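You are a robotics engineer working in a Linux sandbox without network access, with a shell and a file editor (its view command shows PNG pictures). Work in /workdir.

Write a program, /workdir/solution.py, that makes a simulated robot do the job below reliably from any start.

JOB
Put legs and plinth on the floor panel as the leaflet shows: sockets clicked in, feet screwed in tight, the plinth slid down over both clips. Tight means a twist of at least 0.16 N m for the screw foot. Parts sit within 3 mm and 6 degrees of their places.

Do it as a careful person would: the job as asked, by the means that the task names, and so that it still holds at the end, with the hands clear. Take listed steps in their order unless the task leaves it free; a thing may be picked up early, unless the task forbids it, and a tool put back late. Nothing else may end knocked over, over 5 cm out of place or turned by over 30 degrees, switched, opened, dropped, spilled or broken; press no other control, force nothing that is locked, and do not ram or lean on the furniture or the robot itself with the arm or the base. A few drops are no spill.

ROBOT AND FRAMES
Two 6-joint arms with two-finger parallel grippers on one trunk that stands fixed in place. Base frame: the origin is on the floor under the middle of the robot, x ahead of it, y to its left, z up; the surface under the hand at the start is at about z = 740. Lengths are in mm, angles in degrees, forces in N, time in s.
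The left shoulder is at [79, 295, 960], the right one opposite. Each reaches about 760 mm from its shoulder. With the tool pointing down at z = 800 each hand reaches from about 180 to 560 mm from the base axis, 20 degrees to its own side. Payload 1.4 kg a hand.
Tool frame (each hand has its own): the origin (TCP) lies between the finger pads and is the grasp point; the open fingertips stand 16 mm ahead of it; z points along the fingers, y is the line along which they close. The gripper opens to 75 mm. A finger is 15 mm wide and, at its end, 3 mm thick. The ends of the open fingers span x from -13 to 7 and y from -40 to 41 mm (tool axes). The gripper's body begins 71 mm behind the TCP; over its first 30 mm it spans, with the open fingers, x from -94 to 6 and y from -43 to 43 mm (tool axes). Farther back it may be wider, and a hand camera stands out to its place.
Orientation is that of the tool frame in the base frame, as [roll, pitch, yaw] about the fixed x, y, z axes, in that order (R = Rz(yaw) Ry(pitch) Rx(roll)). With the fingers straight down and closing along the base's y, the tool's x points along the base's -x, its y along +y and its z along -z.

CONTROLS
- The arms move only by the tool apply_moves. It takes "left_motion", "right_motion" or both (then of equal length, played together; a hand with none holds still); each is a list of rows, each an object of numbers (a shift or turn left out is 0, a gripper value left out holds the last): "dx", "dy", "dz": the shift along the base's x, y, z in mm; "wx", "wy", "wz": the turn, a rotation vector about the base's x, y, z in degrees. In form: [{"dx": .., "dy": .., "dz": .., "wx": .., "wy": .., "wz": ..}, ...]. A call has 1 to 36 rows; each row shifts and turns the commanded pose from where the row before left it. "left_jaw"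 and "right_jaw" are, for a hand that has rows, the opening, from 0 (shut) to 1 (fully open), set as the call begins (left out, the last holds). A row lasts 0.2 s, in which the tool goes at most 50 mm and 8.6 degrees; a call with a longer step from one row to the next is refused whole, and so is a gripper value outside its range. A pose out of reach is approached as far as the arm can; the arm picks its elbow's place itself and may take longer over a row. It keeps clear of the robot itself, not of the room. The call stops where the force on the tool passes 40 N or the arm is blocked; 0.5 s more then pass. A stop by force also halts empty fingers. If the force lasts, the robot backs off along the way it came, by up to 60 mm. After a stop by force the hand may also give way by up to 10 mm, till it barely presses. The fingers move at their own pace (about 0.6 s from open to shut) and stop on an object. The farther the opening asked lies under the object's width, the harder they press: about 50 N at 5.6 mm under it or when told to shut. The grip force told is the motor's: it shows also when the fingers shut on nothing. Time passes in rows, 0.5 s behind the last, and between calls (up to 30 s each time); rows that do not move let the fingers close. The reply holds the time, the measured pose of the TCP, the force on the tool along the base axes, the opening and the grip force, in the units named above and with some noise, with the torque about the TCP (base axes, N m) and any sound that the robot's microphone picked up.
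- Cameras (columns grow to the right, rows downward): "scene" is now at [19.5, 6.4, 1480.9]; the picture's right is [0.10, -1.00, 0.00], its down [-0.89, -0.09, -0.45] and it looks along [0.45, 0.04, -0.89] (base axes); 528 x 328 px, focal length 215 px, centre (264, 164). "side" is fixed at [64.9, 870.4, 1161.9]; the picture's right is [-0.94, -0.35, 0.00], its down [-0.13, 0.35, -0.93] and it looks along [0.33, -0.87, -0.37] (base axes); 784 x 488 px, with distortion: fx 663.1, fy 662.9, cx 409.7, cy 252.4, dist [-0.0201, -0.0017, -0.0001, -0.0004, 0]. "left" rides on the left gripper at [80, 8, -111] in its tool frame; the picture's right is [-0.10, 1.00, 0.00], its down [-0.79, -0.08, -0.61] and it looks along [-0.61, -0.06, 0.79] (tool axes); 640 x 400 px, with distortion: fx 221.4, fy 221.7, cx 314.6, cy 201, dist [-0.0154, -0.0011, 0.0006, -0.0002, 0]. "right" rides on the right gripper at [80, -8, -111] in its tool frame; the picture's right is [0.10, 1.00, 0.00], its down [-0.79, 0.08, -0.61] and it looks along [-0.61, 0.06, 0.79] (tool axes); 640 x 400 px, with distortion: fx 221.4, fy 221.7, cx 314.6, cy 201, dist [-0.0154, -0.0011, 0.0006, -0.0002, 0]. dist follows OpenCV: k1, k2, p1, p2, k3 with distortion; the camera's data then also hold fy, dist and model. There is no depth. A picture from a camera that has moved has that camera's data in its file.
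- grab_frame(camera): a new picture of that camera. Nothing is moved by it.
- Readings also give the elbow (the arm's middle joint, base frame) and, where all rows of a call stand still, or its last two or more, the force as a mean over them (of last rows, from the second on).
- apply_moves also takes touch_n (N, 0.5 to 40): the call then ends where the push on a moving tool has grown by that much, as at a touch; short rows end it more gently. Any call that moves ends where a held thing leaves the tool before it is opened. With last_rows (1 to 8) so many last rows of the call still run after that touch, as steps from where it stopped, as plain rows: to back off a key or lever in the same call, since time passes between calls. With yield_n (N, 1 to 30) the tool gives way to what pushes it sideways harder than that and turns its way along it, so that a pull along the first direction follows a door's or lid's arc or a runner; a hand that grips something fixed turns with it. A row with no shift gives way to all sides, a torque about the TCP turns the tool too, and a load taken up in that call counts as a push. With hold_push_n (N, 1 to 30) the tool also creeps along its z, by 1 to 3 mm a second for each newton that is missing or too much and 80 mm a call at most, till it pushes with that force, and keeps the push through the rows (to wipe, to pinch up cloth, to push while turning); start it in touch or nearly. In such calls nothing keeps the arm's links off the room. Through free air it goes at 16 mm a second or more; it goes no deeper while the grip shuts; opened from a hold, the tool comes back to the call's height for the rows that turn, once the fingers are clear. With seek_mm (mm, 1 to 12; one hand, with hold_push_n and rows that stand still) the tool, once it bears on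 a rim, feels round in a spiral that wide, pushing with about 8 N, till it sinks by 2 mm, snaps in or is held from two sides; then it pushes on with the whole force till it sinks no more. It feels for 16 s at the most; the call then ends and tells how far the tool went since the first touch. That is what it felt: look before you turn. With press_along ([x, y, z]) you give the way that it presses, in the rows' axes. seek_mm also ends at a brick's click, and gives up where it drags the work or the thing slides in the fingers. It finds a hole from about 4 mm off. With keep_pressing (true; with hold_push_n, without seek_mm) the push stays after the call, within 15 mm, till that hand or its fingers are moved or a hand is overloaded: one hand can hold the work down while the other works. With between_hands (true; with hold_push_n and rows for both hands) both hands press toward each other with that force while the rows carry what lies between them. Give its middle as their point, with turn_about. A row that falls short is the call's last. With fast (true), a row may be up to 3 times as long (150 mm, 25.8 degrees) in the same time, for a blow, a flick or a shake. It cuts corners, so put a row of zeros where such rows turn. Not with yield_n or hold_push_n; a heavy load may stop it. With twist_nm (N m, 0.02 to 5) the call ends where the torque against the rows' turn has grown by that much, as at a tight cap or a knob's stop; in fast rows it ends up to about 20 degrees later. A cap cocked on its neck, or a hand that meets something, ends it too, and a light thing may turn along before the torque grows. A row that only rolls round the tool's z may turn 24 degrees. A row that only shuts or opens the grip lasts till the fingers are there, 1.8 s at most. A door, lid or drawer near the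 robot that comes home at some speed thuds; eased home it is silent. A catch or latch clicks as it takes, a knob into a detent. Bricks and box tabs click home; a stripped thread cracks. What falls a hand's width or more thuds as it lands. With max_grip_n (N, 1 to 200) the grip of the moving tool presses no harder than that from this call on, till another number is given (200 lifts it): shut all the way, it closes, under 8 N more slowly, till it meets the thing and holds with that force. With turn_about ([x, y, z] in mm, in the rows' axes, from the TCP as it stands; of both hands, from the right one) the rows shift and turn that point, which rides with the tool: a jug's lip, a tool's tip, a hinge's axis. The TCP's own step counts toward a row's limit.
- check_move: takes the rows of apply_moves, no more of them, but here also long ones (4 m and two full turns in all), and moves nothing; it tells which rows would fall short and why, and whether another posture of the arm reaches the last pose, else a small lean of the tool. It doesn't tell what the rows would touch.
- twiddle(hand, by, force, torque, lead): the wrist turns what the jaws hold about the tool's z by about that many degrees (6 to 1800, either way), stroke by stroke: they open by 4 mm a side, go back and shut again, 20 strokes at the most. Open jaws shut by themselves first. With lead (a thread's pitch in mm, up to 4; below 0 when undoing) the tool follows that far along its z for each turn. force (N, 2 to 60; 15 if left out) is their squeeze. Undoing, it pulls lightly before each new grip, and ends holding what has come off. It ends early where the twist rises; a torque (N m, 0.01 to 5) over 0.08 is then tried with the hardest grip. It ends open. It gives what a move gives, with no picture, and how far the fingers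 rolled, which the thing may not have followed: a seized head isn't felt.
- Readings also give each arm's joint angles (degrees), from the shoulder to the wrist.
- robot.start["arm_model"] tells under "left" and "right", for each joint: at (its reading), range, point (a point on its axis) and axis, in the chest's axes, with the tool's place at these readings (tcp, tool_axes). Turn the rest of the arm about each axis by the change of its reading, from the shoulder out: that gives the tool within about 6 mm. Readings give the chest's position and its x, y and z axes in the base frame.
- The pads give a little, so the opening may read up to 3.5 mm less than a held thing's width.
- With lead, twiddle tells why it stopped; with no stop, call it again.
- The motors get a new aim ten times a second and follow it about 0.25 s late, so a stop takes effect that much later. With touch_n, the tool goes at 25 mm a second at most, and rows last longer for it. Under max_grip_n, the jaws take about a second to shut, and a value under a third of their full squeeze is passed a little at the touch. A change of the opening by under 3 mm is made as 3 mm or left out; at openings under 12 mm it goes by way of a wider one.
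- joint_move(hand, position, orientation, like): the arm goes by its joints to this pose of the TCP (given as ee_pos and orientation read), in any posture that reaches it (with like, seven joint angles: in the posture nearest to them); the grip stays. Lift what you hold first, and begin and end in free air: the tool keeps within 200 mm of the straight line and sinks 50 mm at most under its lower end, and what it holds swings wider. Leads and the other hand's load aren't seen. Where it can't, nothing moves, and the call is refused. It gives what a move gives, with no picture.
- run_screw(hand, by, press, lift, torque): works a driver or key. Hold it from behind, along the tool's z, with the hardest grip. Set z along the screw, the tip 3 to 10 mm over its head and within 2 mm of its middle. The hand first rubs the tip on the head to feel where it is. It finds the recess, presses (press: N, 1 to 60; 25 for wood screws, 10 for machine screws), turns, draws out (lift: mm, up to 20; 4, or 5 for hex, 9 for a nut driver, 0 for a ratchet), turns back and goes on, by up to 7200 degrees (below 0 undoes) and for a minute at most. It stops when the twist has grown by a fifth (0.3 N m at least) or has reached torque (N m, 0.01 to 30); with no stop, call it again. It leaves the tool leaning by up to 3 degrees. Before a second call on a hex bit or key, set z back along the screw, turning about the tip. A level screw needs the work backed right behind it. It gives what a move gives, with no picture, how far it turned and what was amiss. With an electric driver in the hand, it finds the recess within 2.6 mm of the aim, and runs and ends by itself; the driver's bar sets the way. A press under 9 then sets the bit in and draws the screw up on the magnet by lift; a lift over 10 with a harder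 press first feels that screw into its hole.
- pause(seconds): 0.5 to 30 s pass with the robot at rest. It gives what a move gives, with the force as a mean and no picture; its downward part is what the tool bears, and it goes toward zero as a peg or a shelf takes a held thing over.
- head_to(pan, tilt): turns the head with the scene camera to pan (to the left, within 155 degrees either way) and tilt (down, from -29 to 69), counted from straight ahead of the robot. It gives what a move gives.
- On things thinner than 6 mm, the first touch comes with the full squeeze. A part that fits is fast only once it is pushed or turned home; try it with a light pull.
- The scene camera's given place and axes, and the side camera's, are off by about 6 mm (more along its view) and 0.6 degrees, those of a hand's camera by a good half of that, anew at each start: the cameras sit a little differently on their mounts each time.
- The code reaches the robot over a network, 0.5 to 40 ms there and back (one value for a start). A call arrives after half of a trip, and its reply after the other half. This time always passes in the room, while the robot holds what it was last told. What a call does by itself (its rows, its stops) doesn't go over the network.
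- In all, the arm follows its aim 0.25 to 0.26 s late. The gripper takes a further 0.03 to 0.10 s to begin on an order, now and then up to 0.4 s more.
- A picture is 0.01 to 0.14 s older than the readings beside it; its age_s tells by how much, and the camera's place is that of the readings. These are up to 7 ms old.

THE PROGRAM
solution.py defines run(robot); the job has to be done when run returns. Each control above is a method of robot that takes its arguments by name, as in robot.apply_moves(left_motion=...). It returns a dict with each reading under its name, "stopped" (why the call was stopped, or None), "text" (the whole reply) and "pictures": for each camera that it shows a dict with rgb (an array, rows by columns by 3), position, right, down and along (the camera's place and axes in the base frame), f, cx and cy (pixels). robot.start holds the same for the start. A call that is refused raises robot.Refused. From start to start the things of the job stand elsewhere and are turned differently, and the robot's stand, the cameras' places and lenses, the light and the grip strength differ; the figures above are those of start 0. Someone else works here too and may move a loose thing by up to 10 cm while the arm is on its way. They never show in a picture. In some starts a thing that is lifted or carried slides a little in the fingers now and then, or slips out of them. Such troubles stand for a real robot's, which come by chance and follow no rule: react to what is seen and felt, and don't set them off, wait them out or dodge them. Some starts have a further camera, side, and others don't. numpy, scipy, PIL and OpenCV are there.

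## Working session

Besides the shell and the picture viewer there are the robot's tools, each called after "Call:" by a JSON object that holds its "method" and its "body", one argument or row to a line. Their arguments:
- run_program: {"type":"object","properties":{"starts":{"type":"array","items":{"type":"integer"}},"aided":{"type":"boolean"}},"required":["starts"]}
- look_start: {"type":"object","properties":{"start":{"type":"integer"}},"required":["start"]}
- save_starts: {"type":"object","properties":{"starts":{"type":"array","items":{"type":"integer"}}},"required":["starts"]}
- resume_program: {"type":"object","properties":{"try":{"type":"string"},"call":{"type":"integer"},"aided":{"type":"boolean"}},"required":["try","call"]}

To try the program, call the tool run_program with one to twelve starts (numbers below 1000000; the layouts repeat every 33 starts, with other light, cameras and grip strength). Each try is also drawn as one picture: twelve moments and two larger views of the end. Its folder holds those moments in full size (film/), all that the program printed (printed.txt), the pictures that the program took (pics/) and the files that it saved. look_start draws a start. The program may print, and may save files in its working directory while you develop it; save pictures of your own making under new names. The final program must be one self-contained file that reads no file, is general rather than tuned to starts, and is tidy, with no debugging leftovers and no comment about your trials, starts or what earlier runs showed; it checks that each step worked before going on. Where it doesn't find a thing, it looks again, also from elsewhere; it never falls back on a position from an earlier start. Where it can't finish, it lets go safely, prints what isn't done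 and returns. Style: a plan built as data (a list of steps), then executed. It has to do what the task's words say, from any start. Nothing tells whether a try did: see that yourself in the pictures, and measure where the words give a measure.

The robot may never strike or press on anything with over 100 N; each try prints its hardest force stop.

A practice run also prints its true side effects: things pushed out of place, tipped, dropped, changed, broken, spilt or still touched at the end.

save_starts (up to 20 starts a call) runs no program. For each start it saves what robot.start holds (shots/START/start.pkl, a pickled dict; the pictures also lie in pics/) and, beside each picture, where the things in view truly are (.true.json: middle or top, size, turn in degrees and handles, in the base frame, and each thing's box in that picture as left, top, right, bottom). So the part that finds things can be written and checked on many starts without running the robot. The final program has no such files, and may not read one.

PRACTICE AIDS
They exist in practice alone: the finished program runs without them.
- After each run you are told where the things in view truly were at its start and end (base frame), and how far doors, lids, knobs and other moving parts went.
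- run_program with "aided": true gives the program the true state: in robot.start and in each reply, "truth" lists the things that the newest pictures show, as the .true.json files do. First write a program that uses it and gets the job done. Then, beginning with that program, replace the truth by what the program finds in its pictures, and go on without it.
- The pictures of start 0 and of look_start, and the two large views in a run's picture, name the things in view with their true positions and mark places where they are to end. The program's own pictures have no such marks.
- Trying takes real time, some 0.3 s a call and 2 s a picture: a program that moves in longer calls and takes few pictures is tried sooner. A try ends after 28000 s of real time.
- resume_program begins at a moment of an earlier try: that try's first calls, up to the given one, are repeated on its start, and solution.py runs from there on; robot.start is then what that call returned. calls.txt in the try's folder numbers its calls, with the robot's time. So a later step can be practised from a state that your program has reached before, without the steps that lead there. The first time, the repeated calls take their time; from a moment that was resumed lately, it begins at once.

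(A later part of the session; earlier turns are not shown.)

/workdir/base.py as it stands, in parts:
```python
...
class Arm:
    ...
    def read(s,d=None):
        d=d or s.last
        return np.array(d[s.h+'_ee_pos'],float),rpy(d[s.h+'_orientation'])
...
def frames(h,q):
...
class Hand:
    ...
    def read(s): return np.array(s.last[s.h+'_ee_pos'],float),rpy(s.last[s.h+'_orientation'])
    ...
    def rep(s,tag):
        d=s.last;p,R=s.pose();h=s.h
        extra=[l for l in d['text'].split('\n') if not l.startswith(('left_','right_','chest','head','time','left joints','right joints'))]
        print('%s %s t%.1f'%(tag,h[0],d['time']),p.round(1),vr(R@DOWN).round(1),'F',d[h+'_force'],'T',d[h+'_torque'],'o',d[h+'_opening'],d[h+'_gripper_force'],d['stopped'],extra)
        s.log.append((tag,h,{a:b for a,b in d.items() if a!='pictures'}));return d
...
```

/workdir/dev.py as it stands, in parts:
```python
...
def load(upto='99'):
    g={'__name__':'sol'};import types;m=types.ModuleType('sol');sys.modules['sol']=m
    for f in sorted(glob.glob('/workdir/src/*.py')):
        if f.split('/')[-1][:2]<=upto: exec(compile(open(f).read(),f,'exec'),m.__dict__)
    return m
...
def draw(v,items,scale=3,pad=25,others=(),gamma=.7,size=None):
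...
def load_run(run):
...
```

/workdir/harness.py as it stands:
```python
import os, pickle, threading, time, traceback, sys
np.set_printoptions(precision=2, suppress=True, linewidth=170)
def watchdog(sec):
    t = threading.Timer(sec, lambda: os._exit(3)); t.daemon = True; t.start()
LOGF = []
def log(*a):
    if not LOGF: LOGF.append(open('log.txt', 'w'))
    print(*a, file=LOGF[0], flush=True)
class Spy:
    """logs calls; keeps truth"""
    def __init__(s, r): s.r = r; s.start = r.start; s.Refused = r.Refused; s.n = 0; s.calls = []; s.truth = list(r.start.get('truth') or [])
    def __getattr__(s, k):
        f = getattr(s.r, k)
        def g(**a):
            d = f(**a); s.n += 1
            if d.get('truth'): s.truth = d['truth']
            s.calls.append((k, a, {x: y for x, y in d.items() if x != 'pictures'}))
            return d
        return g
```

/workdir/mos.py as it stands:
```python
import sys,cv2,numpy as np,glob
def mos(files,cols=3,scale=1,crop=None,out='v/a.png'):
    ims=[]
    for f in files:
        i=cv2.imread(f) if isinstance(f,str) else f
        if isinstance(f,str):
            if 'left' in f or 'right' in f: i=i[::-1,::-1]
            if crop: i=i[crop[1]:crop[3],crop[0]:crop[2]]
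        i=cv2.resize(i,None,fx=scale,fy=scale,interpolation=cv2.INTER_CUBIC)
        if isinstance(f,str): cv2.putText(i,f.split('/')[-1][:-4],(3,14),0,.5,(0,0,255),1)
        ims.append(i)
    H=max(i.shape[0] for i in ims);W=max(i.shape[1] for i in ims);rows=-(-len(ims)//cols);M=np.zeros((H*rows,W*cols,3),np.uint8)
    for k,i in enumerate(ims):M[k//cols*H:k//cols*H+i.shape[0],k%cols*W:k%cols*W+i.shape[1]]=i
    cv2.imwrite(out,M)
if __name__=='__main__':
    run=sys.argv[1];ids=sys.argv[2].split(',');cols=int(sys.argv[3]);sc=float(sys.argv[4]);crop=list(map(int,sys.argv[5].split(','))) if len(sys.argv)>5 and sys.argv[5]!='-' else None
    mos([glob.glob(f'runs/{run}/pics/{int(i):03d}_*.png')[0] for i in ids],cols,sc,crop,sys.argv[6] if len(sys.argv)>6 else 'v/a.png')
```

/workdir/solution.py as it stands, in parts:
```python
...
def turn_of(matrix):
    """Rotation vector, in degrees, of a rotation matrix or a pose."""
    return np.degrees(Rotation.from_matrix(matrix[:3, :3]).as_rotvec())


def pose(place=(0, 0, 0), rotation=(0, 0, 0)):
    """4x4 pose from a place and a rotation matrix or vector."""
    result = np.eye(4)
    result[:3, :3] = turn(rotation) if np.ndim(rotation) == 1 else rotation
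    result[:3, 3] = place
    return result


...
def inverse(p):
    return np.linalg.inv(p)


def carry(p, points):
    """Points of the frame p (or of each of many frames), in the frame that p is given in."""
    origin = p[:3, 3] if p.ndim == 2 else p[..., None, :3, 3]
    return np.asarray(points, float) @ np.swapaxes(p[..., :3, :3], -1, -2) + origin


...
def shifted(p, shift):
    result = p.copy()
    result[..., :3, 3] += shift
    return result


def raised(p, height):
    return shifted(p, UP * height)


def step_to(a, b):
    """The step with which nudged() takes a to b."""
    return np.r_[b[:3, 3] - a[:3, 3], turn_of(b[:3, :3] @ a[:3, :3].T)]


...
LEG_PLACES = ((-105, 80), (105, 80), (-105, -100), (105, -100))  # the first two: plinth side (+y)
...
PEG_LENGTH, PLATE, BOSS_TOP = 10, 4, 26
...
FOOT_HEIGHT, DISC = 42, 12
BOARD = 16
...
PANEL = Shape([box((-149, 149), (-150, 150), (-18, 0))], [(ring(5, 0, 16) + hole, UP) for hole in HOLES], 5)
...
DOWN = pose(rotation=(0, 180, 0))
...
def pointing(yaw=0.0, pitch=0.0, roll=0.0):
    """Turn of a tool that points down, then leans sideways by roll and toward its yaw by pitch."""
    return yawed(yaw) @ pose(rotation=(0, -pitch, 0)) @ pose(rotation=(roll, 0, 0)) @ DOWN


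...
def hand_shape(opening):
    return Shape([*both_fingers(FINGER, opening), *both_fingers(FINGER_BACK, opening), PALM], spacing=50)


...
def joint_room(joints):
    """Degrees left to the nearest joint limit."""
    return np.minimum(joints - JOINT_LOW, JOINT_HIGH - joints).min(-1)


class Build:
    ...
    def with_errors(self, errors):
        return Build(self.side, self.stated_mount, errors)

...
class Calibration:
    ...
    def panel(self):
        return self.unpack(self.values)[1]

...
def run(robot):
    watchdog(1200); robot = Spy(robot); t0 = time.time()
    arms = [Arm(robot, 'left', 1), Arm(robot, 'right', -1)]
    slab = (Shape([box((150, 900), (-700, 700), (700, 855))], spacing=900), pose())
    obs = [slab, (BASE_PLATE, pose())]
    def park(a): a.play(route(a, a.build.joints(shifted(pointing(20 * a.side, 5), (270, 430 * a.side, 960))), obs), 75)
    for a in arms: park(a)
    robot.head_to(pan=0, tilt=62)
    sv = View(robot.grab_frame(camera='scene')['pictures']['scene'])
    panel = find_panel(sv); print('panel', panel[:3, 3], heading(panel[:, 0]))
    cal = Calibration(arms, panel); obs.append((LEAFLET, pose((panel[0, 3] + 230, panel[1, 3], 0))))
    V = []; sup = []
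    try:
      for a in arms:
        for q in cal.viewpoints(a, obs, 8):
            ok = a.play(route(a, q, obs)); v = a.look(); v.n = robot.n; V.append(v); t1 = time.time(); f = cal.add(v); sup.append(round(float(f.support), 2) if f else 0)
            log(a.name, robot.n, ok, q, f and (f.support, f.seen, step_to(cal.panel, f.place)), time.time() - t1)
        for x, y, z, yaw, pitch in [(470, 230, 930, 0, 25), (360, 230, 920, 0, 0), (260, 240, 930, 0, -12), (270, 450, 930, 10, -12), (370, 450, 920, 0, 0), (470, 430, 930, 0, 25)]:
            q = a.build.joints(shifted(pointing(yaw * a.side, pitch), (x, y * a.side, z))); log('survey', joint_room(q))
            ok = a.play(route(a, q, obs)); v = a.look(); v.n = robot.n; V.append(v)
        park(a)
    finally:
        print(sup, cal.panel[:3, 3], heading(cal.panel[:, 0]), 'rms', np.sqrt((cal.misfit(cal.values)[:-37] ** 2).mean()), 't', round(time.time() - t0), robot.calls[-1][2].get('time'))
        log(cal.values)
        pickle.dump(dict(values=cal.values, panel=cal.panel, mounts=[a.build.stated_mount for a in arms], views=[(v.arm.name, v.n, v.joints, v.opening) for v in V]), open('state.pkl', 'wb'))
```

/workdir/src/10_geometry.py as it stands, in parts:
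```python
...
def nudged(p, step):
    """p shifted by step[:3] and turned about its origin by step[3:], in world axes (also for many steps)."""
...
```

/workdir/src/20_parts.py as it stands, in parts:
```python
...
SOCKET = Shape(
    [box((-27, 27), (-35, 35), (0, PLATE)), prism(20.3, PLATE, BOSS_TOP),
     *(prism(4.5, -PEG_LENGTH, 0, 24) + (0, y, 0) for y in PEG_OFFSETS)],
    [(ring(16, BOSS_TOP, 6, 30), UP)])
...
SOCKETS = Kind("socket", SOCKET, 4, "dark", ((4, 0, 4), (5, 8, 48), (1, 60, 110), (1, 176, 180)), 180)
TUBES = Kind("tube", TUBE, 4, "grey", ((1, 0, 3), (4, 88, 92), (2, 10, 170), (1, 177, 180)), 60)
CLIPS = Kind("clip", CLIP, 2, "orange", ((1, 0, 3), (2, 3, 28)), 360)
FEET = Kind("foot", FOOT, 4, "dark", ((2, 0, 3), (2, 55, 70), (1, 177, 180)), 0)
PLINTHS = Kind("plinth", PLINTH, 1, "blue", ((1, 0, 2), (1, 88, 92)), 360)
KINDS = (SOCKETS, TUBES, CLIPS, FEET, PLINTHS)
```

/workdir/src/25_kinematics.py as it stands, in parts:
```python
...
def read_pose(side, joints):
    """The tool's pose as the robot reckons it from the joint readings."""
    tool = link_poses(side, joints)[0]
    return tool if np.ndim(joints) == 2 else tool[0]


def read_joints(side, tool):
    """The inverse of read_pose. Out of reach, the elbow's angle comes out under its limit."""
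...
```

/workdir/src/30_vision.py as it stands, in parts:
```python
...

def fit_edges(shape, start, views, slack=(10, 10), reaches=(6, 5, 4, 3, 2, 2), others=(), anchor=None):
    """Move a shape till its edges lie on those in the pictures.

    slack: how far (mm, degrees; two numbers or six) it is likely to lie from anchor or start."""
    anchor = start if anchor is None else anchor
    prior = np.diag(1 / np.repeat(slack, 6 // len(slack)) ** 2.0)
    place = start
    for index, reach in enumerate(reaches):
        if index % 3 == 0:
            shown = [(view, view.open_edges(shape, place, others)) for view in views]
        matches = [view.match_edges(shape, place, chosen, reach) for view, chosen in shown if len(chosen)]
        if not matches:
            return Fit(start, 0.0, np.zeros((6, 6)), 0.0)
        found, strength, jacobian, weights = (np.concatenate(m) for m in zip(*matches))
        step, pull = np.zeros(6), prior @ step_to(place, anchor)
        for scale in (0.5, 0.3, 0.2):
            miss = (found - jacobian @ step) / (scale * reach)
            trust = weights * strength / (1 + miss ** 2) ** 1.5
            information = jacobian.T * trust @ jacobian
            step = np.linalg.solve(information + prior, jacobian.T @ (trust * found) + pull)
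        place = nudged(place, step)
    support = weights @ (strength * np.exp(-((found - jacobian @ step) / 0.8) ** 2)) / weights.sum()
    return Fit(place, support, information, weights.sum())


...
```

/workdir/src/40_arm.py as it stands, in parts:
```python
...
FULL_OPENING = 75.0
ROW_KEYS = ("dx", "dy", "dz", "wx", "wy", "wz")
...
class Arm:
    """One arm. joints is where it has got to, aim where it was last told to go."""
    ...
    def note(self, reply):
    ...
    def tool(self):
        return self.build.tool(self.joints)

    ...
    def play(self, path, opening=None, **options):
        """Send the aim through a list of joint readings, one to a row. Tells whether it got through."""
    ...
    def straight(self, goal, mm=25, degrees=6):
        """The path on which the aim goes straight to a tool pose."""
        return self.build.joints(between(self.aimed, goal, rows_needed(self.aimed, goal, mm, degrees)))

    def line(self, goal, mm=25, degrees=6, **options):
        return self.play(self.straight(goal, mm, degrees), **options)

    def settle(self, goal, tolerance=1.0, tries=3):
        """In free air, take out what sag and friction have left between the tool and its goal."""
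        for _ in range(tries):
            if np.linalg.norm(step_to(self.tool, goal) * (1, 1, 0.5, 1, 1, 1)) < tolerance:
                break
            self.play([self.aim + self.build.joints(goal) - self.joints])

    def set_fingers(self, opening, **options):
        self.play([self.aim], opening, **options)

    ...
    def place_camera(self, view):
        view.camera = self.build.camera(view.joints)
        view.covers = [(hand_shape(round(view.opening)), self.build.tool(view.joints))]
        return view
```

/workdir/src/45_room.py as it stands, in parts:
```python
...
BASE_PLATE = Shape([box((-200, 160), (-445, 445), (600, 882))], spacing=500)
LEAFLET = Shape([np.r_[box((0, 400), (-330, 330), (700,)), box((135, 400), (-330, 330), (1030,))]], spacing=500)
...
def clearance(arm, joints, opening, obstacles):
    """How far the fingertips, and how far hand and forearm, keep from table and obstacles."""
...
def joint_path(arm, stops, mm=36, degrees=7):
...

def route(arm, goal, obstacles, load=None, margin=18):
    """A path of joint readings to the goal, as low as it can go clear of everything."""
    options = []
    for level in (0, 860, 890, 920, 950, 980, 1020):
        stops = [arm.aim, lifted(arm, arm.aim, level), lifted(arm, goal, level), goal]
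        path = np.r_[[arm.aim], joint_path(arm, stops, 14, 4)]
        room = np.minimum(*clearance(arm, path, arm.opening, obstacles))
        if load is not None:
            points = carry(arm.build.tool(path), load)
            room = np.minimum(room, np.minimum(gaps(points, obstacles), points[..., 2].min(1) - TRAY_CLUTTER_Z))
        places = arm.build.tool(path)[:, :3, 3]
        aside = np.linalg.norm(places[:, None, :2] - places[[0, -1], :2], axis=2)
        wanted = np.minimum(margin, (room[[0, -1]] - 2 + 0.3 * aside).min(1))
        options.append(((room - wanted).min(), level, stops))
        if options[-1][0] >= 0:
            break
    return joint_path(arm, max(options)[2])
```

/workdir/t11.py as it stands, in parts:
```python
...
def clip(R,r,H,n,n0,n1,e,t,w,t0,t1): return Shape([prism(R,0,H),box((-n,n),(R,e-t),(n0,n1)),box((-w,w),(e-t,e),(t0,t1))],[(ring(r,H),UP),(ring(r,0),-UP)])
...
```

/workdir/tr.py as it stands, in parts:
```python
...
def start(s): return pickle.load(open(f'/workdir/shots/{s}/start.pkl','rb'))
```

```bash
cd /workdir; python3 - <<'E'
s=open('src/30_vision.py').read()
s=s.replace('''    slack: how far (mm, degrees; two numbers or six) it is likely to lie from anchor or start."""''','''    slack: how far it is likely to lie from anchor or start (see doubt), or a covariance."""''')
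s=s.replace("    prior = np.diag(1 / np.repeat(slack, 6 // len(slack)) ** 2.0)\n","    prior = np.linalg.inv(slack if np.ndim(slack) == 2 else doubt(slack))\n")
s=s.replace('''def fit_edges(''','''def doubt(slack, frame=np.eye(4)):
    """Covariance of a pose that is off by so many mm and degrees (two numbers or six) in a frame's axes."""
    axes = np.kron(np.eye(2), frame[:3, :3])
    return axes * np.repeat(slack, 6 // len(slack)) ** 2.0 @ axes.T


def fit_edges(''')
open('src/30_vision.py','w').write(s)
s=open('src/40_arm.py').read()
s=s.replace("        view.covers = [(hand_shape(round(view.opening)), self.build.tool(view.joints))]\n","        view.tool = self.build.tool(view.joints)\n        view.covers = [(hand_shape(round(view.opening)), view.tool)]\n")
open('src/40_arm.py','w').write(s)
s=open('src/45_room.py').read()
s=s.replace("    return joint_path(arm, max(options)[2])\n","    return eased(arm.aim, joint_path(arm, max(options)[2]))\n")
s=s.replace('''def route(''','''def eased(start, path):
    """The path with a gentle start and end, and a moment at rest."""
    path = np.r_[[start], path]
    count = len(path) - 1
    times = [0.3, *np.arange(0.9, count - 0.9), count - 0.55, count - 0.15, count, count]
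    return np.array([np.interp(times, range(count + 1), column) for column in path.T]).T


def route(''')
open('src/45_room.py','w').write(s)
E
cat > src/60_grasps.py <<'E'
# ---------------------------------------------------------------- grasps


@dataclass(eq=False)
class Grasps:
    """Tool poses in a part's frame, the part's width between the fingers, and what speaks against each."""

    tools: np.ndarray
    widths: np.ndarray
    costs: np.ndarray


def grasp_set(*groups):
    """Each group: width, cost, how far ahead of the TCP the point lies, and (point, yaw, pitch) triples."""
    entries = [(pose(point) @ pointing(yaw, pitch) @ pose((0, 0, -ahead)), width, cost + abs(pitch) / 30)
               for width, cost, ahead, triples in groups for point, yaw, pitch in triples]
    return Grasps(*map(np.array, zip(*entries)))


def on_axis(height, yaws, pitches, tip_corner=0):
    return [((0, 0, height + tip_corner * abs(math.sin(math.radians(pitch)))), yaw, pitch)
            for yaw in yaws for pitch in pitches]


ALL_ROUND = range(0, 360, 10)
LEANS = range(-30, 61, 5)
GRASPS = {
    SOCKETS: grasp_set((40, 0, 16, on_axis(PLATE + 3, ALL_ROUND, LEANS, 6))),
    TUBES: grasp_set((33, 0, 6, on_axis(66, ALL_ROUND, range(-35, 100, 5)))),
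    CLIPS: grasp_set((42, 0, 16, on_axis(3, [side + a for side in (90, 270) for a in range(-50, 51, 10)], LEANS, 5))),
    FEET: grasp_set((54, 0, 16, on_axis(FOOT_HEIGHT - DISC, ALL_ROUND, LEANS, 5))),
    PLINTHS: grasp_set(*((BOARD, abs(x) / 15, 0, [((x, BOARD / 2, 80), yaw, pitch) for yaw in (0, 180) for pitch in LEANS])
                         for x in range(-40, 41, 20))),
}


def opening_for(width):
    return min(FULL_OPENING, width + 22)


def hover_of(tools, lift):
    return raised(tools, lift) @ pose((0, 0, -30))


def grasp_costs(arm, grasps, place, obstacles, lift, chosen=None):
    """For each grasp on a part at that place: how awkward it is for the arm (inf: it can't be done)."""
    costs = np.full(len(grasps.costs), np.inf)
    tools = place @ grasps.tools
    stages = [arm.build.joints(t) for t in (tools, raised(tools, lift), hover_of(tools, lift))]
    room = np.min([joint_room(joints) for joints in stages], axis=0)
    usable = (room > 4) & (tools[:, 2, 2] < 0.1) & (True if chosen is None else chosen)
    for width in np.unique(grasps.widths[usable]):
        some = usable & (grasps.widths == width)
        tips, rest = np.min([clearance(arm, joints[some], opening_for(width), obstacles) for joints in stages], axis=0)
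        joints = stages[0][some]
        awkward = (np.abs(joints[:, 4] - 90) / 60) ** 2 + (joints[:, 5] / 110) ** 2 + 12 / room[some]
        awkward += np.clip(50 - joints[:, 2], 0, None) / 15 + 6 / np.maximum(tips + 2, 1) + 25 / np.maximum(rest, 1)
        costs[some] = np.where((tips > 0.5) & (rest > 4), awkward, np.inf)
    return costs
E
cat > exlib.py <<'E'
class X:
    """experiment rig: loads calibration + parts of this start"""
    def __init__(s, robot, state=None):
        s.robot = robot; n = int(os.getcwd().split('start')[-1].split('_')[0]) if state is None else 0
        st = pickle.load(open(f'/workdir/runs/008_start{n}/state.pkl', 'rb')); s.panel = st['panel']
        s.arms = [Arm(robot, 'left', 1), Arm(robot, 'right', -1)]
        for a, e in zip(s.arms, np.split(st['values'][:-3], 2)): a.build = a.build.with_errors(e)
        K = {k.name: k for k in KINDS}
        s.parts = [[K[k], p] for k, p in pickle.load(open(f'/workdir/runs/008_start{n}/parts.pkl', 'rb'))]
        s.held = None; s.V = []
    def obs(s, but=None): return [(PANEL, s.panel), (BASE_PLATE, pose()), (LEAFLET, pose((s.panel[0, 3] + 230, s.panel[1, 3], 0)))] + [(p[0].shape, p[1]) for p in s.parts if p is not but]
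    def park(s, a): a.play(route(a, a.build.joints(shifted(pointing(20 * a.side, 5), (270, 430 * a.side, 960))), s.obs()), 75)
    def look(s, a):
        v = a.look(); s.V.append((a.name, s.robot.n, v.joints, v.opening)); return v
    def rep(s, a, tag, ref=None):
        e = step_to(ref, a.tool) if ref is not None else a.tool[:3, 3]
        t = [l for l in a.reply['text'].split('\n') if not l.startswith(('left_', 'right_', 'chest', 'head', 'time', 'left joints', 'right joints'))]
        log(f'{tag} #{s.robot.n}', e.round(1), 'lag', step_to(a.tool, a.aimed).round(1), 'F', a.force, 'T', a.torque, 'o', a.opening, *t)
    def choose(s, a, part, goals, lift, extra=0):
        G = GRASPS[part[0]]; o = s.obs(part); c0 = grasp_costs(a, G, part[1], o, 30) + G.costs + extra
        c = np.array([c0 + grasp_costs(a, G, g, o, lift, np.isfinite(c0)) for g in goals]); i, k = np.unravel_index(c.argmin(), c.shape)
        log('choose', part[0].name, c.min(), np.isfinite(c).sum(), turn_of(part[1] @ G.tools[k] @ DOWN)); return k, goals[i]
    def pick(s, a, part, k):
        G = GRASPS[part[0]]; g = G.tools[k]; o = s.obs(part)
        a.play(route(a, a.build.joints(hover_of(part[1] @ g, 30)), s.obs()), opening_for(G.widths[k]))
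        v = s.look(a); f = fit_edges(part[0].shape, part[1], [v], (5, 5, 1.5, 2, 2, 8), others=o); log('refit', round(f.support, 2), step_to(part[1], f.place)); part[1] = f.place
        T = part[1] @ g; a.line(raised(T, 30)); a.play(eased(a.aim, a.straight(raised(T, 3), 10))); a.settle(T); s.rep(a, 'at grasp', T)
        a.set_fingers(0); s.rep(a, 'shut', T); s.held = inverse(a.tool) @ part[1]; s.held[1, 3] = inverse(g)[1, 3]
        a.line(raised(a.aimed, 40), 12); s.part = part
    def carry_to(s, a, place):
        a.play(route(a, a.build.joints(place @ inverse(s.held)), s.obs(s.part), carry(s.held, s.part[0].shape.points[::5])))
    def measure(s, a, goal_rel, tag='see', loose=1):
        v = s.look(a); part = s.part; place = v.tool @ s.held; o = [(p[0].shape, p[1]) for p in s.parts if p is not part]
        fh = fit_edges(part[0].shape, place, [v], doubt(np.array((2, .7, 2, 1, 3, 4)) * loose, v.tool), (5, 4, 3, 2, 2, 2), o)
        fp = fit_edges(PANEL, s.panel, [v], (3, .5), (5, 4, 3, 2, 2, 2), o + [(part[0].shape, fh.place)])
        goal = fp.place @ goal_rel
        log(f'{tag} #{s.robot.n} held {fh.support:.2f}', step_to(s.held, inverse(v.tool) @ fh.place).round(1), f'panel {fp.support:.2f}', step_to(s.panel @ goal_rel, goal).round(1), 'ERR', step_to(goal, fh.place).round(1))
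        s.held = inverse(v.tool) @ fh.place; return goal
    def save(s):
        pickle.dump(dict(values=np.r_[s.arms[0].build.errors, s.arms[1].build.errors, 0, 0, 0], panel=s.panel, mounts=[a.build.stated_mount for a in s.arms], views=s.V, calls=s.robot.calls, parts=[(k.name, p) for k, p in s.parts]), open('state.pkl', 'wb'))
E
cat > e2.py <<'E'
def run(robot):
    watchdog(1500); robot = Spy(robot); x = X(robot); a = x.arms[0]
    try:
        x.park(x.arms[1])
        socks = [p for p in x.parts if p[0] is SOCKETS]
        for leg, part in zip((3, 0, 1, 2), socks):
            rels = [pose((*LEG_PLACES[leg], 0), (0, 0, y)) for y in (0, 180)]
            k, g = x.choose(a, part, [x.panel @ r for r in rels], 20); rel = inverse(x.panel) @ g
            x.pick(a, part, k); x.carry_to(a, raised(g, 30))
            g = x.measure(a, rel); a.line(raised(g, 16) @ inverse(x.held), 5); a.settle(raised(g, 15) @ inverse(x.held))
            g = x.measure(a, rel, loose=.4); T = g @ inverse(x.held); a.settle(raised(T, 13), .6); x.rep(a, 'hover', T)
            for i in range(6):
                a.line(raised(a.aimed, -4), 2); x.rep(a, 'down', T)
                if i == 2: x.measure(a, rel, loose=.4)
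            x.measure(a, rel, loose=.4)
            if step_to(T, a.tool)[2] > 8:
                A = a.aimed
                for r in (2, 4, 6):
                    a.play(a.build.joints(np.array([shifted(A, (r * np.cos(t), r * np.sin(t), 0)) for t in np.arange(0, 12.5, .785)] + [A]))); x.rep(a, f'wiggle{r}', T)
                    if step_to(T, a.tool)[2] < 8: break
                x.measure(a, rel, loose=.4)
            n = 0
            for i in range(8):
                if not a.line(raised(a.aimed, -5), 2.5): x.rep(a, 'stop', T); break
                x.rep(a, 'press', T)
                if a.force[2] > 30: break
            x.measure(a, rel, loose=.4); robot.grab_frame(camera='side')
            a.line(raised(a.tool, -1), 10); x.rep(a, 'unload', T); a.set_fingers(60); x.rep(a, 'open', T); part[1] = x.panel @ rel
            a.line(raised(a.aimed, 50)); x.look(a)
        x.park(a)
    except Exception: log(traceback.format_exc())
    x.save()
E
cat > mk.sh <<'E'
#!/bin/bash
cd /workdir; (for f in src/*.py; do cat $f; echo; echo; done; cat harness.py "$@") > solution.py; python3 -m py_compile solution.py
E
./mk.sh exlib.py e2.py
```

```text
(no output)
```

Call:
{"method": "run_program", "body": {
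  "starts": [0],
  "aided": true
}}

```text
start 0: the program ran to its end; ended at 200 s after 160 calls; force stops 0; side effects: none; picture: runs/009_start0/film.png
truly, at the start (base frame, mm): floor panel middle [418.0, -4.0, 749.0], turned -92.0 degrees; leg tube middle [217.0, 418.0, 794.0], turned -140.0 degrees; plinth clip middle [512.0, -229.0, 756.0], turned 141.0 degrees; leg tube middle [324.0, 222.0, 795.0], turned -90.0 degrees; plinth clip middle [523.0, -325.0, 753.0], turned 41.0 degrees; leg tube middle [396.0, 222.0, 795.0], turned -90.0 degrees; leg tube middle [553.0, 254.0, 785.0], turned 9.0 degrees; short plinth middle [360.0, -403.0, 799.0], turned 0.0 degrees; leg socket middle [346.0, 405.0, 767.0], turned -156.0 degrees; leg socket middle [482.0, 408.0, 767.0], turned -50.0 degrees; leg socket middle [295.0, 308.0, 768.0], turned -90.0 degrees; leg socket middle [404.0, 303.0, 768.0], turned 12.0 degrees; screw foot middle [268.0, -223.0, 771.0], turned -90.0 degrees; screw foot middle [313.0, -313.0, 770.0], turned -83.0 degrees; screw foot middle [355.0, -223.0, 771.0], turned -90.0 degrees; screw foot middle [414.0, -304.0, 770.0], turned -173.0 degrees
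truly, at the end (base frame, mm): floor panel middle [419.0, -3.0, 749.0], turned -92.0 degrees; leg tube middle [217.0, 418.0, 794.0], turned -140.0 degrees; plinth clip middle [512.0, -229.0, 756.0], turned 141.0 degrees; leg tube middle [324.0, 222.0, 795.0], turned -90.0 degrees; plinth clip middle [523.0, -325.0, 753.0], turned 41.0 degrees; leg tube middle [396.0, 222.0, 795.0], turned -90.0 degrees; leg tube middle [553.0, 254.0, 785.0], turned 9.0 degrees; short plinth middle [360.0, -403.0, 799.0], turned 0.0 degrees; leg socket middle [324.0, 106.0, 766.0], turned 88.0 degrees; leg socket middle [316.0, -107.0, 774.0], turned -88.0 degrees; leg socket middle [510.0, -132.0, 776.0], turned -93.0 degrees; leg socket middle [507.0, 99.0, 776.0], turned -90.0 degrees; screw foot middle [268.0, -223.0, 771.0], turned -90.0 degrees; screw foot middle [313.0, -313.0, 770.0], turned -83.0 degrees; screw foot middle [355.0, -223.0, 771.0], turned -90.0 degrees; screw foot middle [414.0, -304.0, 770.0], turned -173.0 degrees
```

```bash
cd /workdir; d=$(ls -d runs/*_start0 | tail -1); echo $d; sed 's/  */ /g; s/\[ /[/g; s/ \]/]/g' $d/log.txt | head -60
```

```text
runs/009_start0
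choose socket 3.4888081467617753 245 [2.41 -11.51 -0.4]
refit 0.49 [0.86 1.56 -0.39 0.01 -1.61 -1.22]
at grasp #6 [0.4 -0.5 0. 0.1 -0.2 -0.] lag [-0.9 0.3 -2.3 -0.2 0.5 -0.1] F [1.8 0.1 -1.5] T [0.03 0.03 -0.01] o 61.9
shut #7 [-0.1 -0.6 -1.2 0. 0.1 -0.] lag [-0.4 0.4 -1. -0.1 0.1 -0.1] F [0.5 -0.4 -0.7] T [0.02 0.02 -0.01] o 40.9
see #10 held 0.46 [-1.8 0.4 0.1 0.3 -1.1 0.3] panel 0.65 [0.6 -1.2 -0.2 0. 0. -0.1] ERR [-0.5 0.8 33.1 -1.1 -0.8 -0.3]
see #13 held 0.43 [-0.2 0.1 0.2 0. -0.2 0.5] panel 0.62 [1.3 -0.8 0.2 -0. 0.1 -0.] ERR [0. 0.2 13.2 0.1 -0.2 -0.5]
hover #16 [-1. -1.8 13.4 -0.2 -0.3 0.1] lag [2.8 1.4 -1.3 0.3 0.2 0.2] F [1.3 -3.2 -1.] T [-0.01 0.01 -0.02] o 40.9
down #17 [0. 0.2 10.7 -0.1 -0.1 0.2] lag [1.8 -0.5 -2.6 0.2 0.1 0.1] F [-0.5 0.9 0.4] T [0.01 0. 0.] o 40.9
down #18 [0.2 0.3 10.4 -0.1 -0.1 0.3] lag [1.6 -0.6 -6.3 0.2 0.1 -0.] F [-1. 0.7 3.4] T [0.06 -0.07 0.02] o 40.9
down #19 [0.3 0.3 10.6 -0.1 -0.2 0.3] lag [1.5 -0.6 -10.4 0.3 0.2 -0.] F [-0.8 0.6 4.4] T [-0.01 -0.11 0.05] o 40.9
see #20 held 0.44 [-0.2 0.1 0.2 0.1 -0.1 0.2] panel 0.64 [1.6 -0.3 0.2 -0.1 0.1 0.] ERR [0.7 0.6 10.2 -0.1 -0.3 0.1]
down #21 [0.5 0.4 10.5 -0.1 -0.2 0.3] lag [1.3 -0.7 -14.3 0.3 0.2 -0.] F [-1.4 0.2 6.2] T [0. -0.14 0.08] o 40.9
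down #22 [1.1 -2.3 9.5 -0.7 -0.5 0.2] lag [0.7 2. -17.4 0.8 0.5 0.] F [-0.6 0.4 7.7] T [-0.01 0.09 0.02] o 40.9
down #23 [1.1 -2.3 9.3 -0.7 -0.5 0.2] lag [0.7 2. -21.2 0.8 0.5 0.] F [-0.5 1.3 7.8] T [-0.01 -0.05 0.05] o 40.9
see #24 held 0.42 [-0. 0. 0.2 0. 0.3 -0.2] panel 0.66 [1.3 -0.4 -0.5 -0. 0.1 0.] ERR [1.9 -2.3 9.3 -0.6 -0.3 0.3]
wiggle2 #25 [1.1 -2.5 9.4 -0.5 -0.2 0.2] lag [0.8 2.2 -21.3 0.6 0.1 0.1] F [0.2 0.2 8.] T [-0.03 0.16 -0.03] o 40.9
wiggle4 #26 [0.5 -2.8 9.3 -0.7 0.2 0.] lag [1.3 2.4 -21.2 0.8 -0.2 0.2] F [0.3 -0.7 7.8] T [0. 0.23 -0.04] o 40.9
wiggle6 #27 [0.4 -2.7 9.2 -0.8 0.2 0.1] lag [1.4 2.3 -21. 0.9 -0.2 0.2] F [-0.3 0.5 7.9] T [-0.01 0.13 -0.03] o 40.9
see #28 held 0.44 [-0.1 0. 0.1 0. 0.3 -0.1] panel 0.66 [1. -0.7 0.1 -0. 0. -0.1] ERR [1.2 -2.4 8.7 -0.6 0.8 0.2]
press #29 [0.2 -2.4 9. -0.8 0.2 0.1] lag [1.6 2. -25.8 0.9 -0.2 0.2] F [-0.4 1. 10.9] T [0.01 0.2 -0.01] o 40.9
press #30 [0.5 -2.3 8.8 -0.8 0.2 0.1] lag [1.3 1.9 -30.6 0.9 -0.2 0.2] F [-1.2 4.1 11.6] T [0.01 0.22 0.] o 40.9
press #31 [0.5 -2.3 8.7 -0.8 0.2 0.1] lag [1.3 1.9 -35.6 0.9 -0.2 0.2] F [-2.4 3.2 13.] T [0.02 0.26 -0.01] o 40.9
press #32 [0.7 -2.6 8.2 -0.8 0.2 -0.] lag [1.1 2.2 -40. 0.9 -0.2 0.3] F [-2. 3.9 14.5] T [0. 0.08 0.02] o 40.9
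press #33 [1.1 -2.3 7.9 -0.9 0.1 0.1] lag [0.7 2. -44.8 1. -0.1 0.2] F [-2.6 3.9 17.8] T [-0.01 0.03 0.07] o 40.9
press #34 [0.7 -2.6 7.9 -0.8 0.2 -0.] lag [1.1 2.2 -49.8 0.9 -0.2 0.3] F [-3.4 4.5 18.] T [-0.02 0. 0.1] o 40.9
press #35 [0.5 -2.6 7.7 -0.9 0.1 -0.] lag [1.3 2.2 -54.6 1. -0.1 0.3] F [-1.7 4.7 13.7] T [-0.11 -0.01 -0.02] o 40.9
press #36 [1.7 -4.4 6. -1.2 -0.1 -0.1] lag [0.1 4.1 -57.9 1.3 0. 0.4] F [-3.4 4.4 22.1] T [-0.01 0.16 -0.04] o 40.7
see #37 held 0.41 [-0. 0.1 0.5 0.1 2.6 -2.9] panel 0.65 [0.3 -0.7 -1.2 0.1 0.1 -0.] ERR [3.1 -4.5 6.2 0.1 2.9 2.8]
unload #39 [1.4 -4.9 8.1 -1.4 -0.1 -0.3] lag [0.2 1.3 -3.4 0.2 0. 0.2] F [1.4 -1.8 -0.2] T [0.02 0.02 -0.04] o 40.7
open #40 [2.6 -5.4 7.5 -1.7 -0.4 -0.2] lag [-1.1 1.8 -2.8 0.5 0.3 0.1] F [0.1 0.6 1.6] T [0.01 0.04 0.] o 59.6
choose socket 4.558278915588446 162 [4.45 -10.48 51.91]
refit 0.54 [-0.59 2.06 -0.71 -0.63 0.37 0.12]
at grasp #48 [-0.1 0.1 -1.2 0. -0. 0.] lag [-1.7 -1.2 -1.5 -0.1 0.5 0.2] F [-1.5 0.6 1.2] T [0.03 -0.03 0.02] o 62.6
shut #49 [0.1 0.2 -1. -0. 0.2 0.2] lag [-1.9 -1.3 -1.7 -0. 0.2 -0.] F [-1.4 -0.1 0.6] T [0.05 0.04 -0.01] o 37.4
see #52 held 0.60 [-1.6 0. 0.2 -0.7 -2.3 -5.3] panel 0.73 [3.3 -3. 0.2 -0.1 0.1 -0.2] ERR [-4.5 5.2 31.9 -1.9 -0.9 5.9]
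see #55 held 0.62 [0. 0. -0. -0. -0.2 -0.1] panel 0.66 [2.7 -2.9 -0.4 0. 0.2 -0.1] ERR [1.5 1.6 16.5 -0.4 -0.1 0.2]
hover #58 [0.1 -0.4 12.4 0. -0. -0.2] lag [-1.1 -1. 1.3 0.3 0.1 0.1] F [4.2 -1.4 -1.4] T [0.01 0. -0.01] o 37.4
down #59 [0.7 -0.6 11.4 -0. -0.2 -0.2] lag [-1.7 -0.8 -1.6 0.3 0.2 0.1] F [-0.4 -0.7 0.9] T [0.02 0.02 -0.05] o 37.4
down #60 [0.1 -1.5 10.2 -0. -0.3 -0.3] lag [-1.2 0.1 -4.4 0.4 0.4 0.2] F [4.4 -1.7 1.7] T [0.01 -0.01 -0.01] o 37.4
down #61 [0.8 -0.4 10.1 -0. -0.3 -0.1] lag [-1.8 -1. -8.3 0.4 0.4 -0.] F [3.3 -0.7 3.4] T [0.04 -0.04 -0.01] o 37.4
see #62 held 0.60 [-0.1 -0. -0. -0.1 -0.3 -0.2] panel 0.65 [2.9 -2.2 -0.3 0. 0.2 -0.] ERR [0.8 0.2 10. -0.3 -0.4 -0.]
down #63 [-0. -0.9 9.6 -0.1 -0.2 -0.2] lag [-1.1 -0.5 -11.8 0.4 0.3 0.1] F [-0.4 0.1 3.2] T [0.01 -0.1 -0.02] o 37.4
down #64 [-0.4 -0.9 9.4 -0. -0.3 -0.2] lag [-0.8 -0.5 -15.7 0.4 0.4 0.1] F [-0.8 0.1 6.2] T [0.02 -0.15 -0.02] o 37.4
down #65 [-0.2 -1.9 9.5 0.3 -0.3 0.] lag [-0.9 0.5 -19.8 0. 0.4 -0.2] F [2.5 -0.8 6.8] T [0.06 -0.13 0.] o 37.3
see #66 held 0.61 [-0. 0. 0. -0.1 -0.2 -0.] panel 0.40 [0.9 -0.9 0.7 0.1 0.1 -0.2] ERR [2.1 -3. 8.4 -0.2 -0.6 0.3]
wiggle2 #67 [0.1 -1.2 9.2 0.4 -0.5 0.1] lag [-1.2 -0.2 -19.4 -0.1 0.6 -0.3] F [-0.7 -0.2 6.1] T [0.01 -0.17 -0.02] o 37.1
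wiggle4 #68 [0.2 -1.1 9.4 0.6 -0.5 0.1] lag [-1.3 -0.3 -19.7 -0.3 0.6 -0.2] F [2.6 -1.6 6.5] T [0.02 -0.16 0.01] o 36.5
wiggle6 #69 [0.5 -0.9 9.2 0.8 -0.4 0.1] lag [-1.6 -0.5 -19.4 -0.5 0.5 -0.2] F [0.8 -1.5 7.2] T [0.03 -0.15 -0.01] o 36.5
see #70 held 0.60 [-0.8 -0. -0. -0.1 -0.2 -2.6] panel 0.66 [2.9 -1.8 -0.5 -0.1 0.1 0.1] ERR [1. -1.2 9.4 0.2 -0.8 2.7]
press #71 [0. -0.5 8.6 0.8 -0.4 0.1] lag [-1.2 -0.9 -23.8 -0.5 0.5 -0.2] F [-1.2 0. 9.4] T [0.01 -0.21 -0.02] o 36.5
press #72 [0.3 -0.3 8.6 0.8 -0.4 0.1] lag [-1.5 -1.1 -28.8 -0.5 0.6 -0.2] F [-2.3 1.4 9.] T [0.03 -0.25 0.02] o 36.5
press #73 [0. -0.5 8.5 0.8 -0.6 0.1] lag [-1.2 -0.9 -33.8 -0.5 0.7 -0.2] F [-0.8 -0.2 11.9] T [0.01 -0.3 0.01] o 36.5
press #74 [-0.2 -0.4 8. 0.9 -0.5 -0.] lag [-1. -1. -38.3 -0.5 0.6 -0.1] F [-6.9 1. 11.] T [0.01 -0.24 -0.01] o 36.5
press #75 [-0.2 -0. 7.9 0.9 -0.6 -0.1] lag [-1. -1.4 -43.2 -0.6 0.7 -0.] F [-2.5 0.9 15.3] T [-0.01 -0.3 -0.12] o 36.5
press #76 [-0.1 -0.1 7.9 1. -0.6 -0.1] lag [-1.1 -1.2 -48.2 -0.7 0.7 -0.1] F [-4.7 0.5 16.5] T [0.03 -0.3 -0.13] o 36.5
press #77 [-0.3 -0.2 7.6 1.1 -0.7 -0.2] lag [-0.9 -1.1 -52.9 -0.7 0.8 0.] F [-5.8 0.8 16.7] T [-0.01 -0.37 -0.14] o 36.5
press #78 [-0.3 -0.2 7.6 1.1 -0.6 -0.2] lag [-0.9 -1.1 -57.8 -0.8 0.7 0.] F [-6. 1.3 18.3] T [-0.01 -0.38 -0.12] o 36.5
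see #79 held 0.60 [-0.1 -0. 0. -0.1 -0.3 -0.3] panel 0.67 [2.4 -1.3 -2. -0.1 0.3 0.1] ERR [1. -1.3 9.2 0.3 -1.3 2.7]
unload #81 [2.4 -0. 12.1 1.1 -1.2 -0.2] lag [-2.4 0.8 -5.6 -0. 0.6 0.1] F [2.5 -1.7 -0.8] T [0.04 0.01 0.02] o 36.5
open #82 [3. -0.6 11. 1. -1.4 -0.2] lag [-3. 1.4 -4.6 0.1 0.8 0.1] F [-0.5 0.3 0.1] T [0. -0.01 0.02] o 60.5
```

```bash
cd /workdir; cat > lg.sh <<'E'
#!/bin/bash
d=$(ls -d /workdir/runs/*_start$1 | tail -1); sed 's/  */ /g; s/\[ /[/g; s/ \]/]/g; s/-0\. /0 /g; s/\. / /g; s/\.\]/]/g' $d/log.txt
E
chmod +x lg.sh; ./lg.sh 0 | tail -n +61 | sed 's/ T \[[^]]*\]//'
```

```text
choose socket 8.408771411679579 2 [-26.86 -33.09 -76.58]
refit 0.51 [0.32 -0.95 1.13 -1.18 0.31 0]
at grasp #89 [0.3 -0.2 0.3 -0.1 0.1 0.3] lag [-2.5 -0.1 -0.9 0 0 -0.1] F [0 -0.9 0.7] o 60.5
shut #90 [0.1 -0.9 0 -0.1 0.2 0] lag [-2.3 0.5 -0.6 0 0 0.2] F [0.2 0.3 0.7] o 41.0
see #93 held 0.39 [0 0.9 -1.2 0.4 -3.3 -0.7] panel 0.84 [1.6 -2 0.2 0 0.2 0] ERR [2.4 4.9 31.1 -3.3 0.1 0.4]
see #96 held 0.43 [0 0.1 -0.1 0 -0.5 0.6] panel 0.79 [1.1 -0.4 1.8 0 0.1 -0] ERR [1.9 0.9 12.4 -0.5 -0.2 -0.4]
hover #99 [-1.3 -0.8 12.1 0.1 0.1 0] lag [-1.2 -2.4 4.4 -0.2 -0.5 -0] F [0.4 -0.1 -0.6] o 41.0
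down #100 [-0.6 -1.5 12.1 -0.2 -0.2 -0] lag [-1.9 -1.6 0.4 0 -0.2 0] F [0.5 0 -0.6] o 41.0
down #101 [-0.3 -2.3 9.4 -0.2 -0.2 -0] lag [-2.2 -0.8 -1 0 -0.2 0] F [-0.4 0.3 -0.2] o 41.0
down #102 [0 -2.8 8.7 -0.5 -0.5 -0] lag [-2.4 -0.4 -4.3 0.3 0 0.1] F [0.5 -0.7 0.2] o 41.0
see #103 held 0.40 [0.1 0.1 0 0 0.2 -0] panel 0.80 [0.3 -0.8 1.9 0.1 0.1 -0.1] ERR [1.7 -1.3 8.2 -0.3 -0.4 0.1]
down #104 [0.8 -4.8 9.1 -0.9 -0.7 -0.1] lag [-3.3 1.7 -8.6 0.8 0.2 0.2] F [-0.5 0.7 2.6] o 41.0
down #105 [1.5 -5.2 9 -1.2 -0.9 -0] lag [-4 2 -12.5 1.1 0.4 0.1] F [-0.8 0.4 2.8] o 41.0
down #106 [2.5 -6.4 9 -1.7 -1.2 -0.1] lag [-5 3.3 -16.5 1.5 0.8 0.2] F [-0.2 0.3 3] o 41.0
see #107 held 0.41 [0 0 0 0 -0.4 0.2] panel 0.80 [0.9 -0.1 0.8 0.1 0.1 -0] ERR [4.1 -6.3 9.4 -2 -1.3 -0.3]
wiggle2 #108 [3.9 -8.8 9.4 -2.2 -1.4 -0] lag [-6.4 5.6 -16.9 2 1 0.1] F [2.4 -1.4 4.3] o 41.0
wiggle4 #109 [7.6 -9.9 11 -2.8 -2.4 -0.1] lag [-10.1 6.7 -18.5 2.6 2 0.1] F [1.6 -1.4 1.8] o 41.0
wiggle6 #110 [8.6 -9.9 10.1 -2.6 -2.4 0.1] lag [-11.1 6.8 -17.7 2.4 2 -0.1] F [2.5 -2.9 0.9] o 41.0
see #111 held 0.45 [0 0 0 0 -0.1 -0.1] panel 0.80 [2.5 0.4 1.3 0.1 0.1 0.1] ERR [8.9 -10.5 10.1 -2.9 -2.5 -0.1]
press #112 [6.1 -11.5 9.5 -2.5 -2.3 -0.2] lag [-8.6 8.3 -22 2.3 1.9 0.2] F [3 -1.4 4.6] o 41.0
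press #113 [6.9 -10.4 8.9 -2.7 -2.2 -0.1] lag [-9.4 7.3 -26.5 2.5 1.8 0.1] F [-3.1 3.5 6.1] o 41.0
press #114 [6.9 -11.4 8.3 -2.9 -2.2 -0.1] lag [-9.4 8.2 -30.9 2.7 1.8 0.1] F [-0.8 1.5 7.2] o 41.0
press #115 [7.9 -12.3 8.6 -3.7 -2.3 -0.2] lag [-10.3 9.1 -36.1 3.5 1.9 0.3] F [0.9 1.8 6.6] o 41.0
press #116 [8.6 -13.3 8 -3.9 -2.2 -0.2] lag [-11.1 10.1 -40.5 3.7 1.8 0.2] F [-2.1 3.1 7.3] o 41.0
press #117 [10.7 -15.8 7.9 -4.7 -2.7 -0.3] lag [-13.2 12.6 -45.5 4.6 2.3 0.4] F [-1.3 2.6 8.6] o 41.0
press #118 [11.5 -16.1 7.4 -4.9 -2.6 -0.3] lag [-14 13 -49.9 4.8 2.1 0.4] F [-2.5 2.9 9.9] o 41.0
press #119 [13.4 -18.9 7.4 -5.7 -2.9 -0.4] lag [-15.9 15.8 -55 5.5 2.5 0.5] F [-2.4 3.2 11.8] o 41.0
see #120 held 0.43 [0 0 -0.1 0 0 0] panel 0.79 [1.1 -1.6 -1.7 0.3 0.1 -0.1] ERR [15.4 -18.6 11 -6.3 -3 -0.5]
unload #122 [18.7 -19.3 11 -6.9 -3.3 -0.7] lag [-4.4 1.5 -5.5 1.1 0.4 0.3] F [4 -2.9 0.8] o 41.0
open #123 [18.1 -18.7 9.2 -6.5 -3.5 -0.7] lag [-3.9 1 -3.7 0.7 0.6 0.2] F [-0.2 0.2 0.6] o 59.9
choose socket 4.1900590243784235 179 [11.69 10.64 60.86]
refit 0.4 [-1.53 1.72 -0.26 -0.53 -0.96 -0.63]
at grasp #130 [-0.1 0.2 -0.9 -0.2 0.2 -0.3] lag [-1.9 -0.5 -0.9 0.1 -0.1 0.1] F [-0.7 -0.3 0.2] o 63.0
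shut #131 [-0.5 -0.3 -1.4 -0.1 0.3 -0.4] lag [-1.6 -0.1 -0.4 -0.1 -0.1 0.2] F [0.3 0 0.4] o 38.3
see #134 held 0.59 [-1.8 -0.1 0.9 -0.7 -1.7 -2.7] panel 0.54 [1.1 -1.5 -0.1 0 -0.1 -0] ERR [1.8 0.6 30.3 -1.5 -1.1 2.8]
see #136 held 0.61 [0 0 0 -0.1 0 -0.2] panel 0.60 [1.2 -1.8 0.2 0 -0.1 -0.1] ERR [0.3 2.4 14.4 0.1 0 0.2]
hover #139 [0.2 -0.3 12.7 0 0.2 0] lag [-1.4 -0.6 1.6 -0.2 -0.4 -0.1] F [0.9 -0.9 -0.3] o 38.2
down #140 [1.4 -0.8 11.8 -0.3 -0.1 0] lag [-2.5 0 -1.5 0.1 -0.1 -0.1] F [0.5 0.5 0.1] o 38.2
down #141 [1.4 -2.2 8.1 -0.5 -0.2 0] lag [-2.6 1.3 -1.7 0.3 -0.1 -0.1] F [-0.7 -0.1 -0.7] o 38.2
down #142 [1.9 -1.6 7.4 -0.5 -0.2 0.2] lag [-3 0.8 -5 0.4 -0.1 -0.3] F [-1.1 1.3 4.4] o 38.2
see #143 held 0.59 [-0.1 -0.1 0.1 -0.1 0 -0.4] panel 0.60 [2.7 0.1 0.1 0 -0.1 0.1] ERR [1.1 -3 7.1 -0.5 -0.2 0.5]
down #144 [1.6 -2 7.2 -0.5 -0.1 0.2] lag [-2.7 1.1 -8.8 0.4 -0.1 -0.3] F [-1.5 0.6 6.6] o 38.2
down #145 [1.4 -2.2 4.9 -0.5 -0.2 0.2] lag [-2.6 1.4 -10.5 0.4 -0.1 -0.3] F [-1 0.1 7.9] o 38.2
down #146 [1.6 -2 4.2 -0.5 -0.2 0.2] lag [-2.8 1.1 -13.9 0.4 -0.1 -0.3] F [-2.7 1.4 10.6] o 38.2
see #147 held 0.59 [0 0 0 -0.1 0 -0.1] panel 0.59 [2.7 -0.2 -0.2 0 -0.1 0.1] ERR [0.9 -2.9 4.2 -0.5 -0.2 0.6]
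press #148 [1.9 -2.2 3.4 -0.5 -0.2 0.2] lag [-3 1.4 -18.1 0.4 -0.1 -0.3] F [-2 0.6 13.9] o 38.2
press #149 [1.6 -2.4 2.1 -0.5 -0.1 0.2] lag [-2.8 1.6 -21.7 0.3 -0.1 -0.3] F [-2.9 2.1 15.1] o 38.2
press #150 [1.7 -2.2 0 -0.4 0 0.1] lag [-2.9 1.4 -24.7 0.2 -0.2 -0.1] F [-4.1 2 19.8] o 38.0
press #151 [1.6 -2.3 -0.1 -0.4 0 0.1] lag [-2.8 1.5 -29.6 0.2 -0.2 -0.1] F [-4.1 3.5 22.2] o 38.0
press #152 [0.9 -2.8 -1.5 -0.3 0.1 -0.5] lag [-2.1 2 -33.2 0.1 -0.3 0.5] F [-5.3 4.5 28.4] o 37.8 heard: snap
press #153 [1.1 -2.6 -1.6 -0.4 0.1 -0.4] lag [-2.2 1.8 -38.1 0.2 -0.4 0.4] F [-4.2 5.4 30.7] o 37.8
see #154 held 0.62 [-0.1 0.1 -0.2 -0.1 -1.1 -0.3] panel 0.61 [2.2 -0.7 -0.4 0.1 -0.1 0.1] ERR [0.5 -2.5 -0.9 -1.4 -0.6 0.3]
unload #156 [1.8 -2 -0.6 -0.5 0.2 -0.6] lag [-0.4 0.8 -2 0.1 -0.1 0.1] F [-2.7 -0.4 -1.3] o 37.8
open #157 [1.5 -2.1 -0.8 -0.5 0.2 -0.6] lag [-0.1 0.9 -1.8 0.1 -0.1 0.1] F [-1 0.6 1.3] o 59.8
```

```bash
cd /workdir; cat > t14.py <<'E'
from dev import *
import base
st=pickle.load(open('runs/009_start0/state.pkl','rb'));from tr import start
class R: start=start(0)
a=Arm(R,'left',1);c=read_pose(1,a.aim);X=[];Y=[]
for k,arg,d in st['calls']:
    if 'left_motion' in arg:
        for r in arg['left_motion']: c=nudged(c,[r[x] for x in ROW_KEYS])
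        a.note(d);p,Rr,P,A=base.frames('left',a.joints)
        tau=np.array([np.cross(p-P[i],a.force)@A[i]/1000+a.torque@A[i] for i in range(6)])
        if a.force[2]>5: X.append(np.radians(read_joints(1,c)-a.joints));Y.append(tau)
X=np.array(X);Y=np.array(Y)
for i in range(6):
    print(i,-(X[:,i]@Y[:,i])/(X[:,i]@X[:,i]),np.polyfit(X[:,i],Y[:,i],1),np.corrcoef(X[:,i],Y[:,i])[0,1].round(2),np.degrees(X[:,i].std()).round(2),Y[:,i].std().round(2))
arms,st,V=load_run('009_start0');n={v[1]:w for v,w in zip(st['views'],V)};ims=[]
for k,leg in ((136,2),(154,2),(20,3),(62,0)):
    v=n[k];g=st['panel']@pose((*LEG_PLACES[leg],0));fh=fit_edges(SOCKET,raised(g,0)@pose(inverse(g)[:3,:3]@(v.tool[:3,3]-g[:3,3])*[1,1,0]+[0,0,v.tool[2,3]-758-23]),[v],(4,4),(8,6,5,4,3,2,2))
    f=fit_edges(PANEL,st['panel'],[v],(3,.5),(5,4,3,2,2,2),[(SOCKET,fh.place)]);print(np.sqrt(np.diag(np.linalg.inv(f.information))))
    ims.append(draw(v,[(PANEL,f.place),(SOCKET,fh.place)],size=950,pad=5))
mos(ims,2)
E
python3 t14.py
```

```text
0 41.44110717219654 [-59.59   0.15] -0.53 0.2 0.4
1 86.54113690814651 [-64.01  -1.43] -0.89 1.42 1.78
2 50.62016354626277 [-17.91  -1.35] -0.45 0.96 0.66
3 9.853426429451966 [-12.68  -0.25] -0.82 2.28 0.62
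4 10.534112151400878 [-11.29   0.04] -0.86 0.93 0.21
5 14.966563105238343 [-14.4    0.01] -0.66 0.22 0.08
[0.13 0.28 0.62 0.3  0.19 0.06]
[0.12 0.27 1.13 0.51 0.2  0.06]
[0.35 1.69 1.05 0.26 0.35 0.19]
[0.34 0.15 0.19 0.1  0.23 0.11]
```

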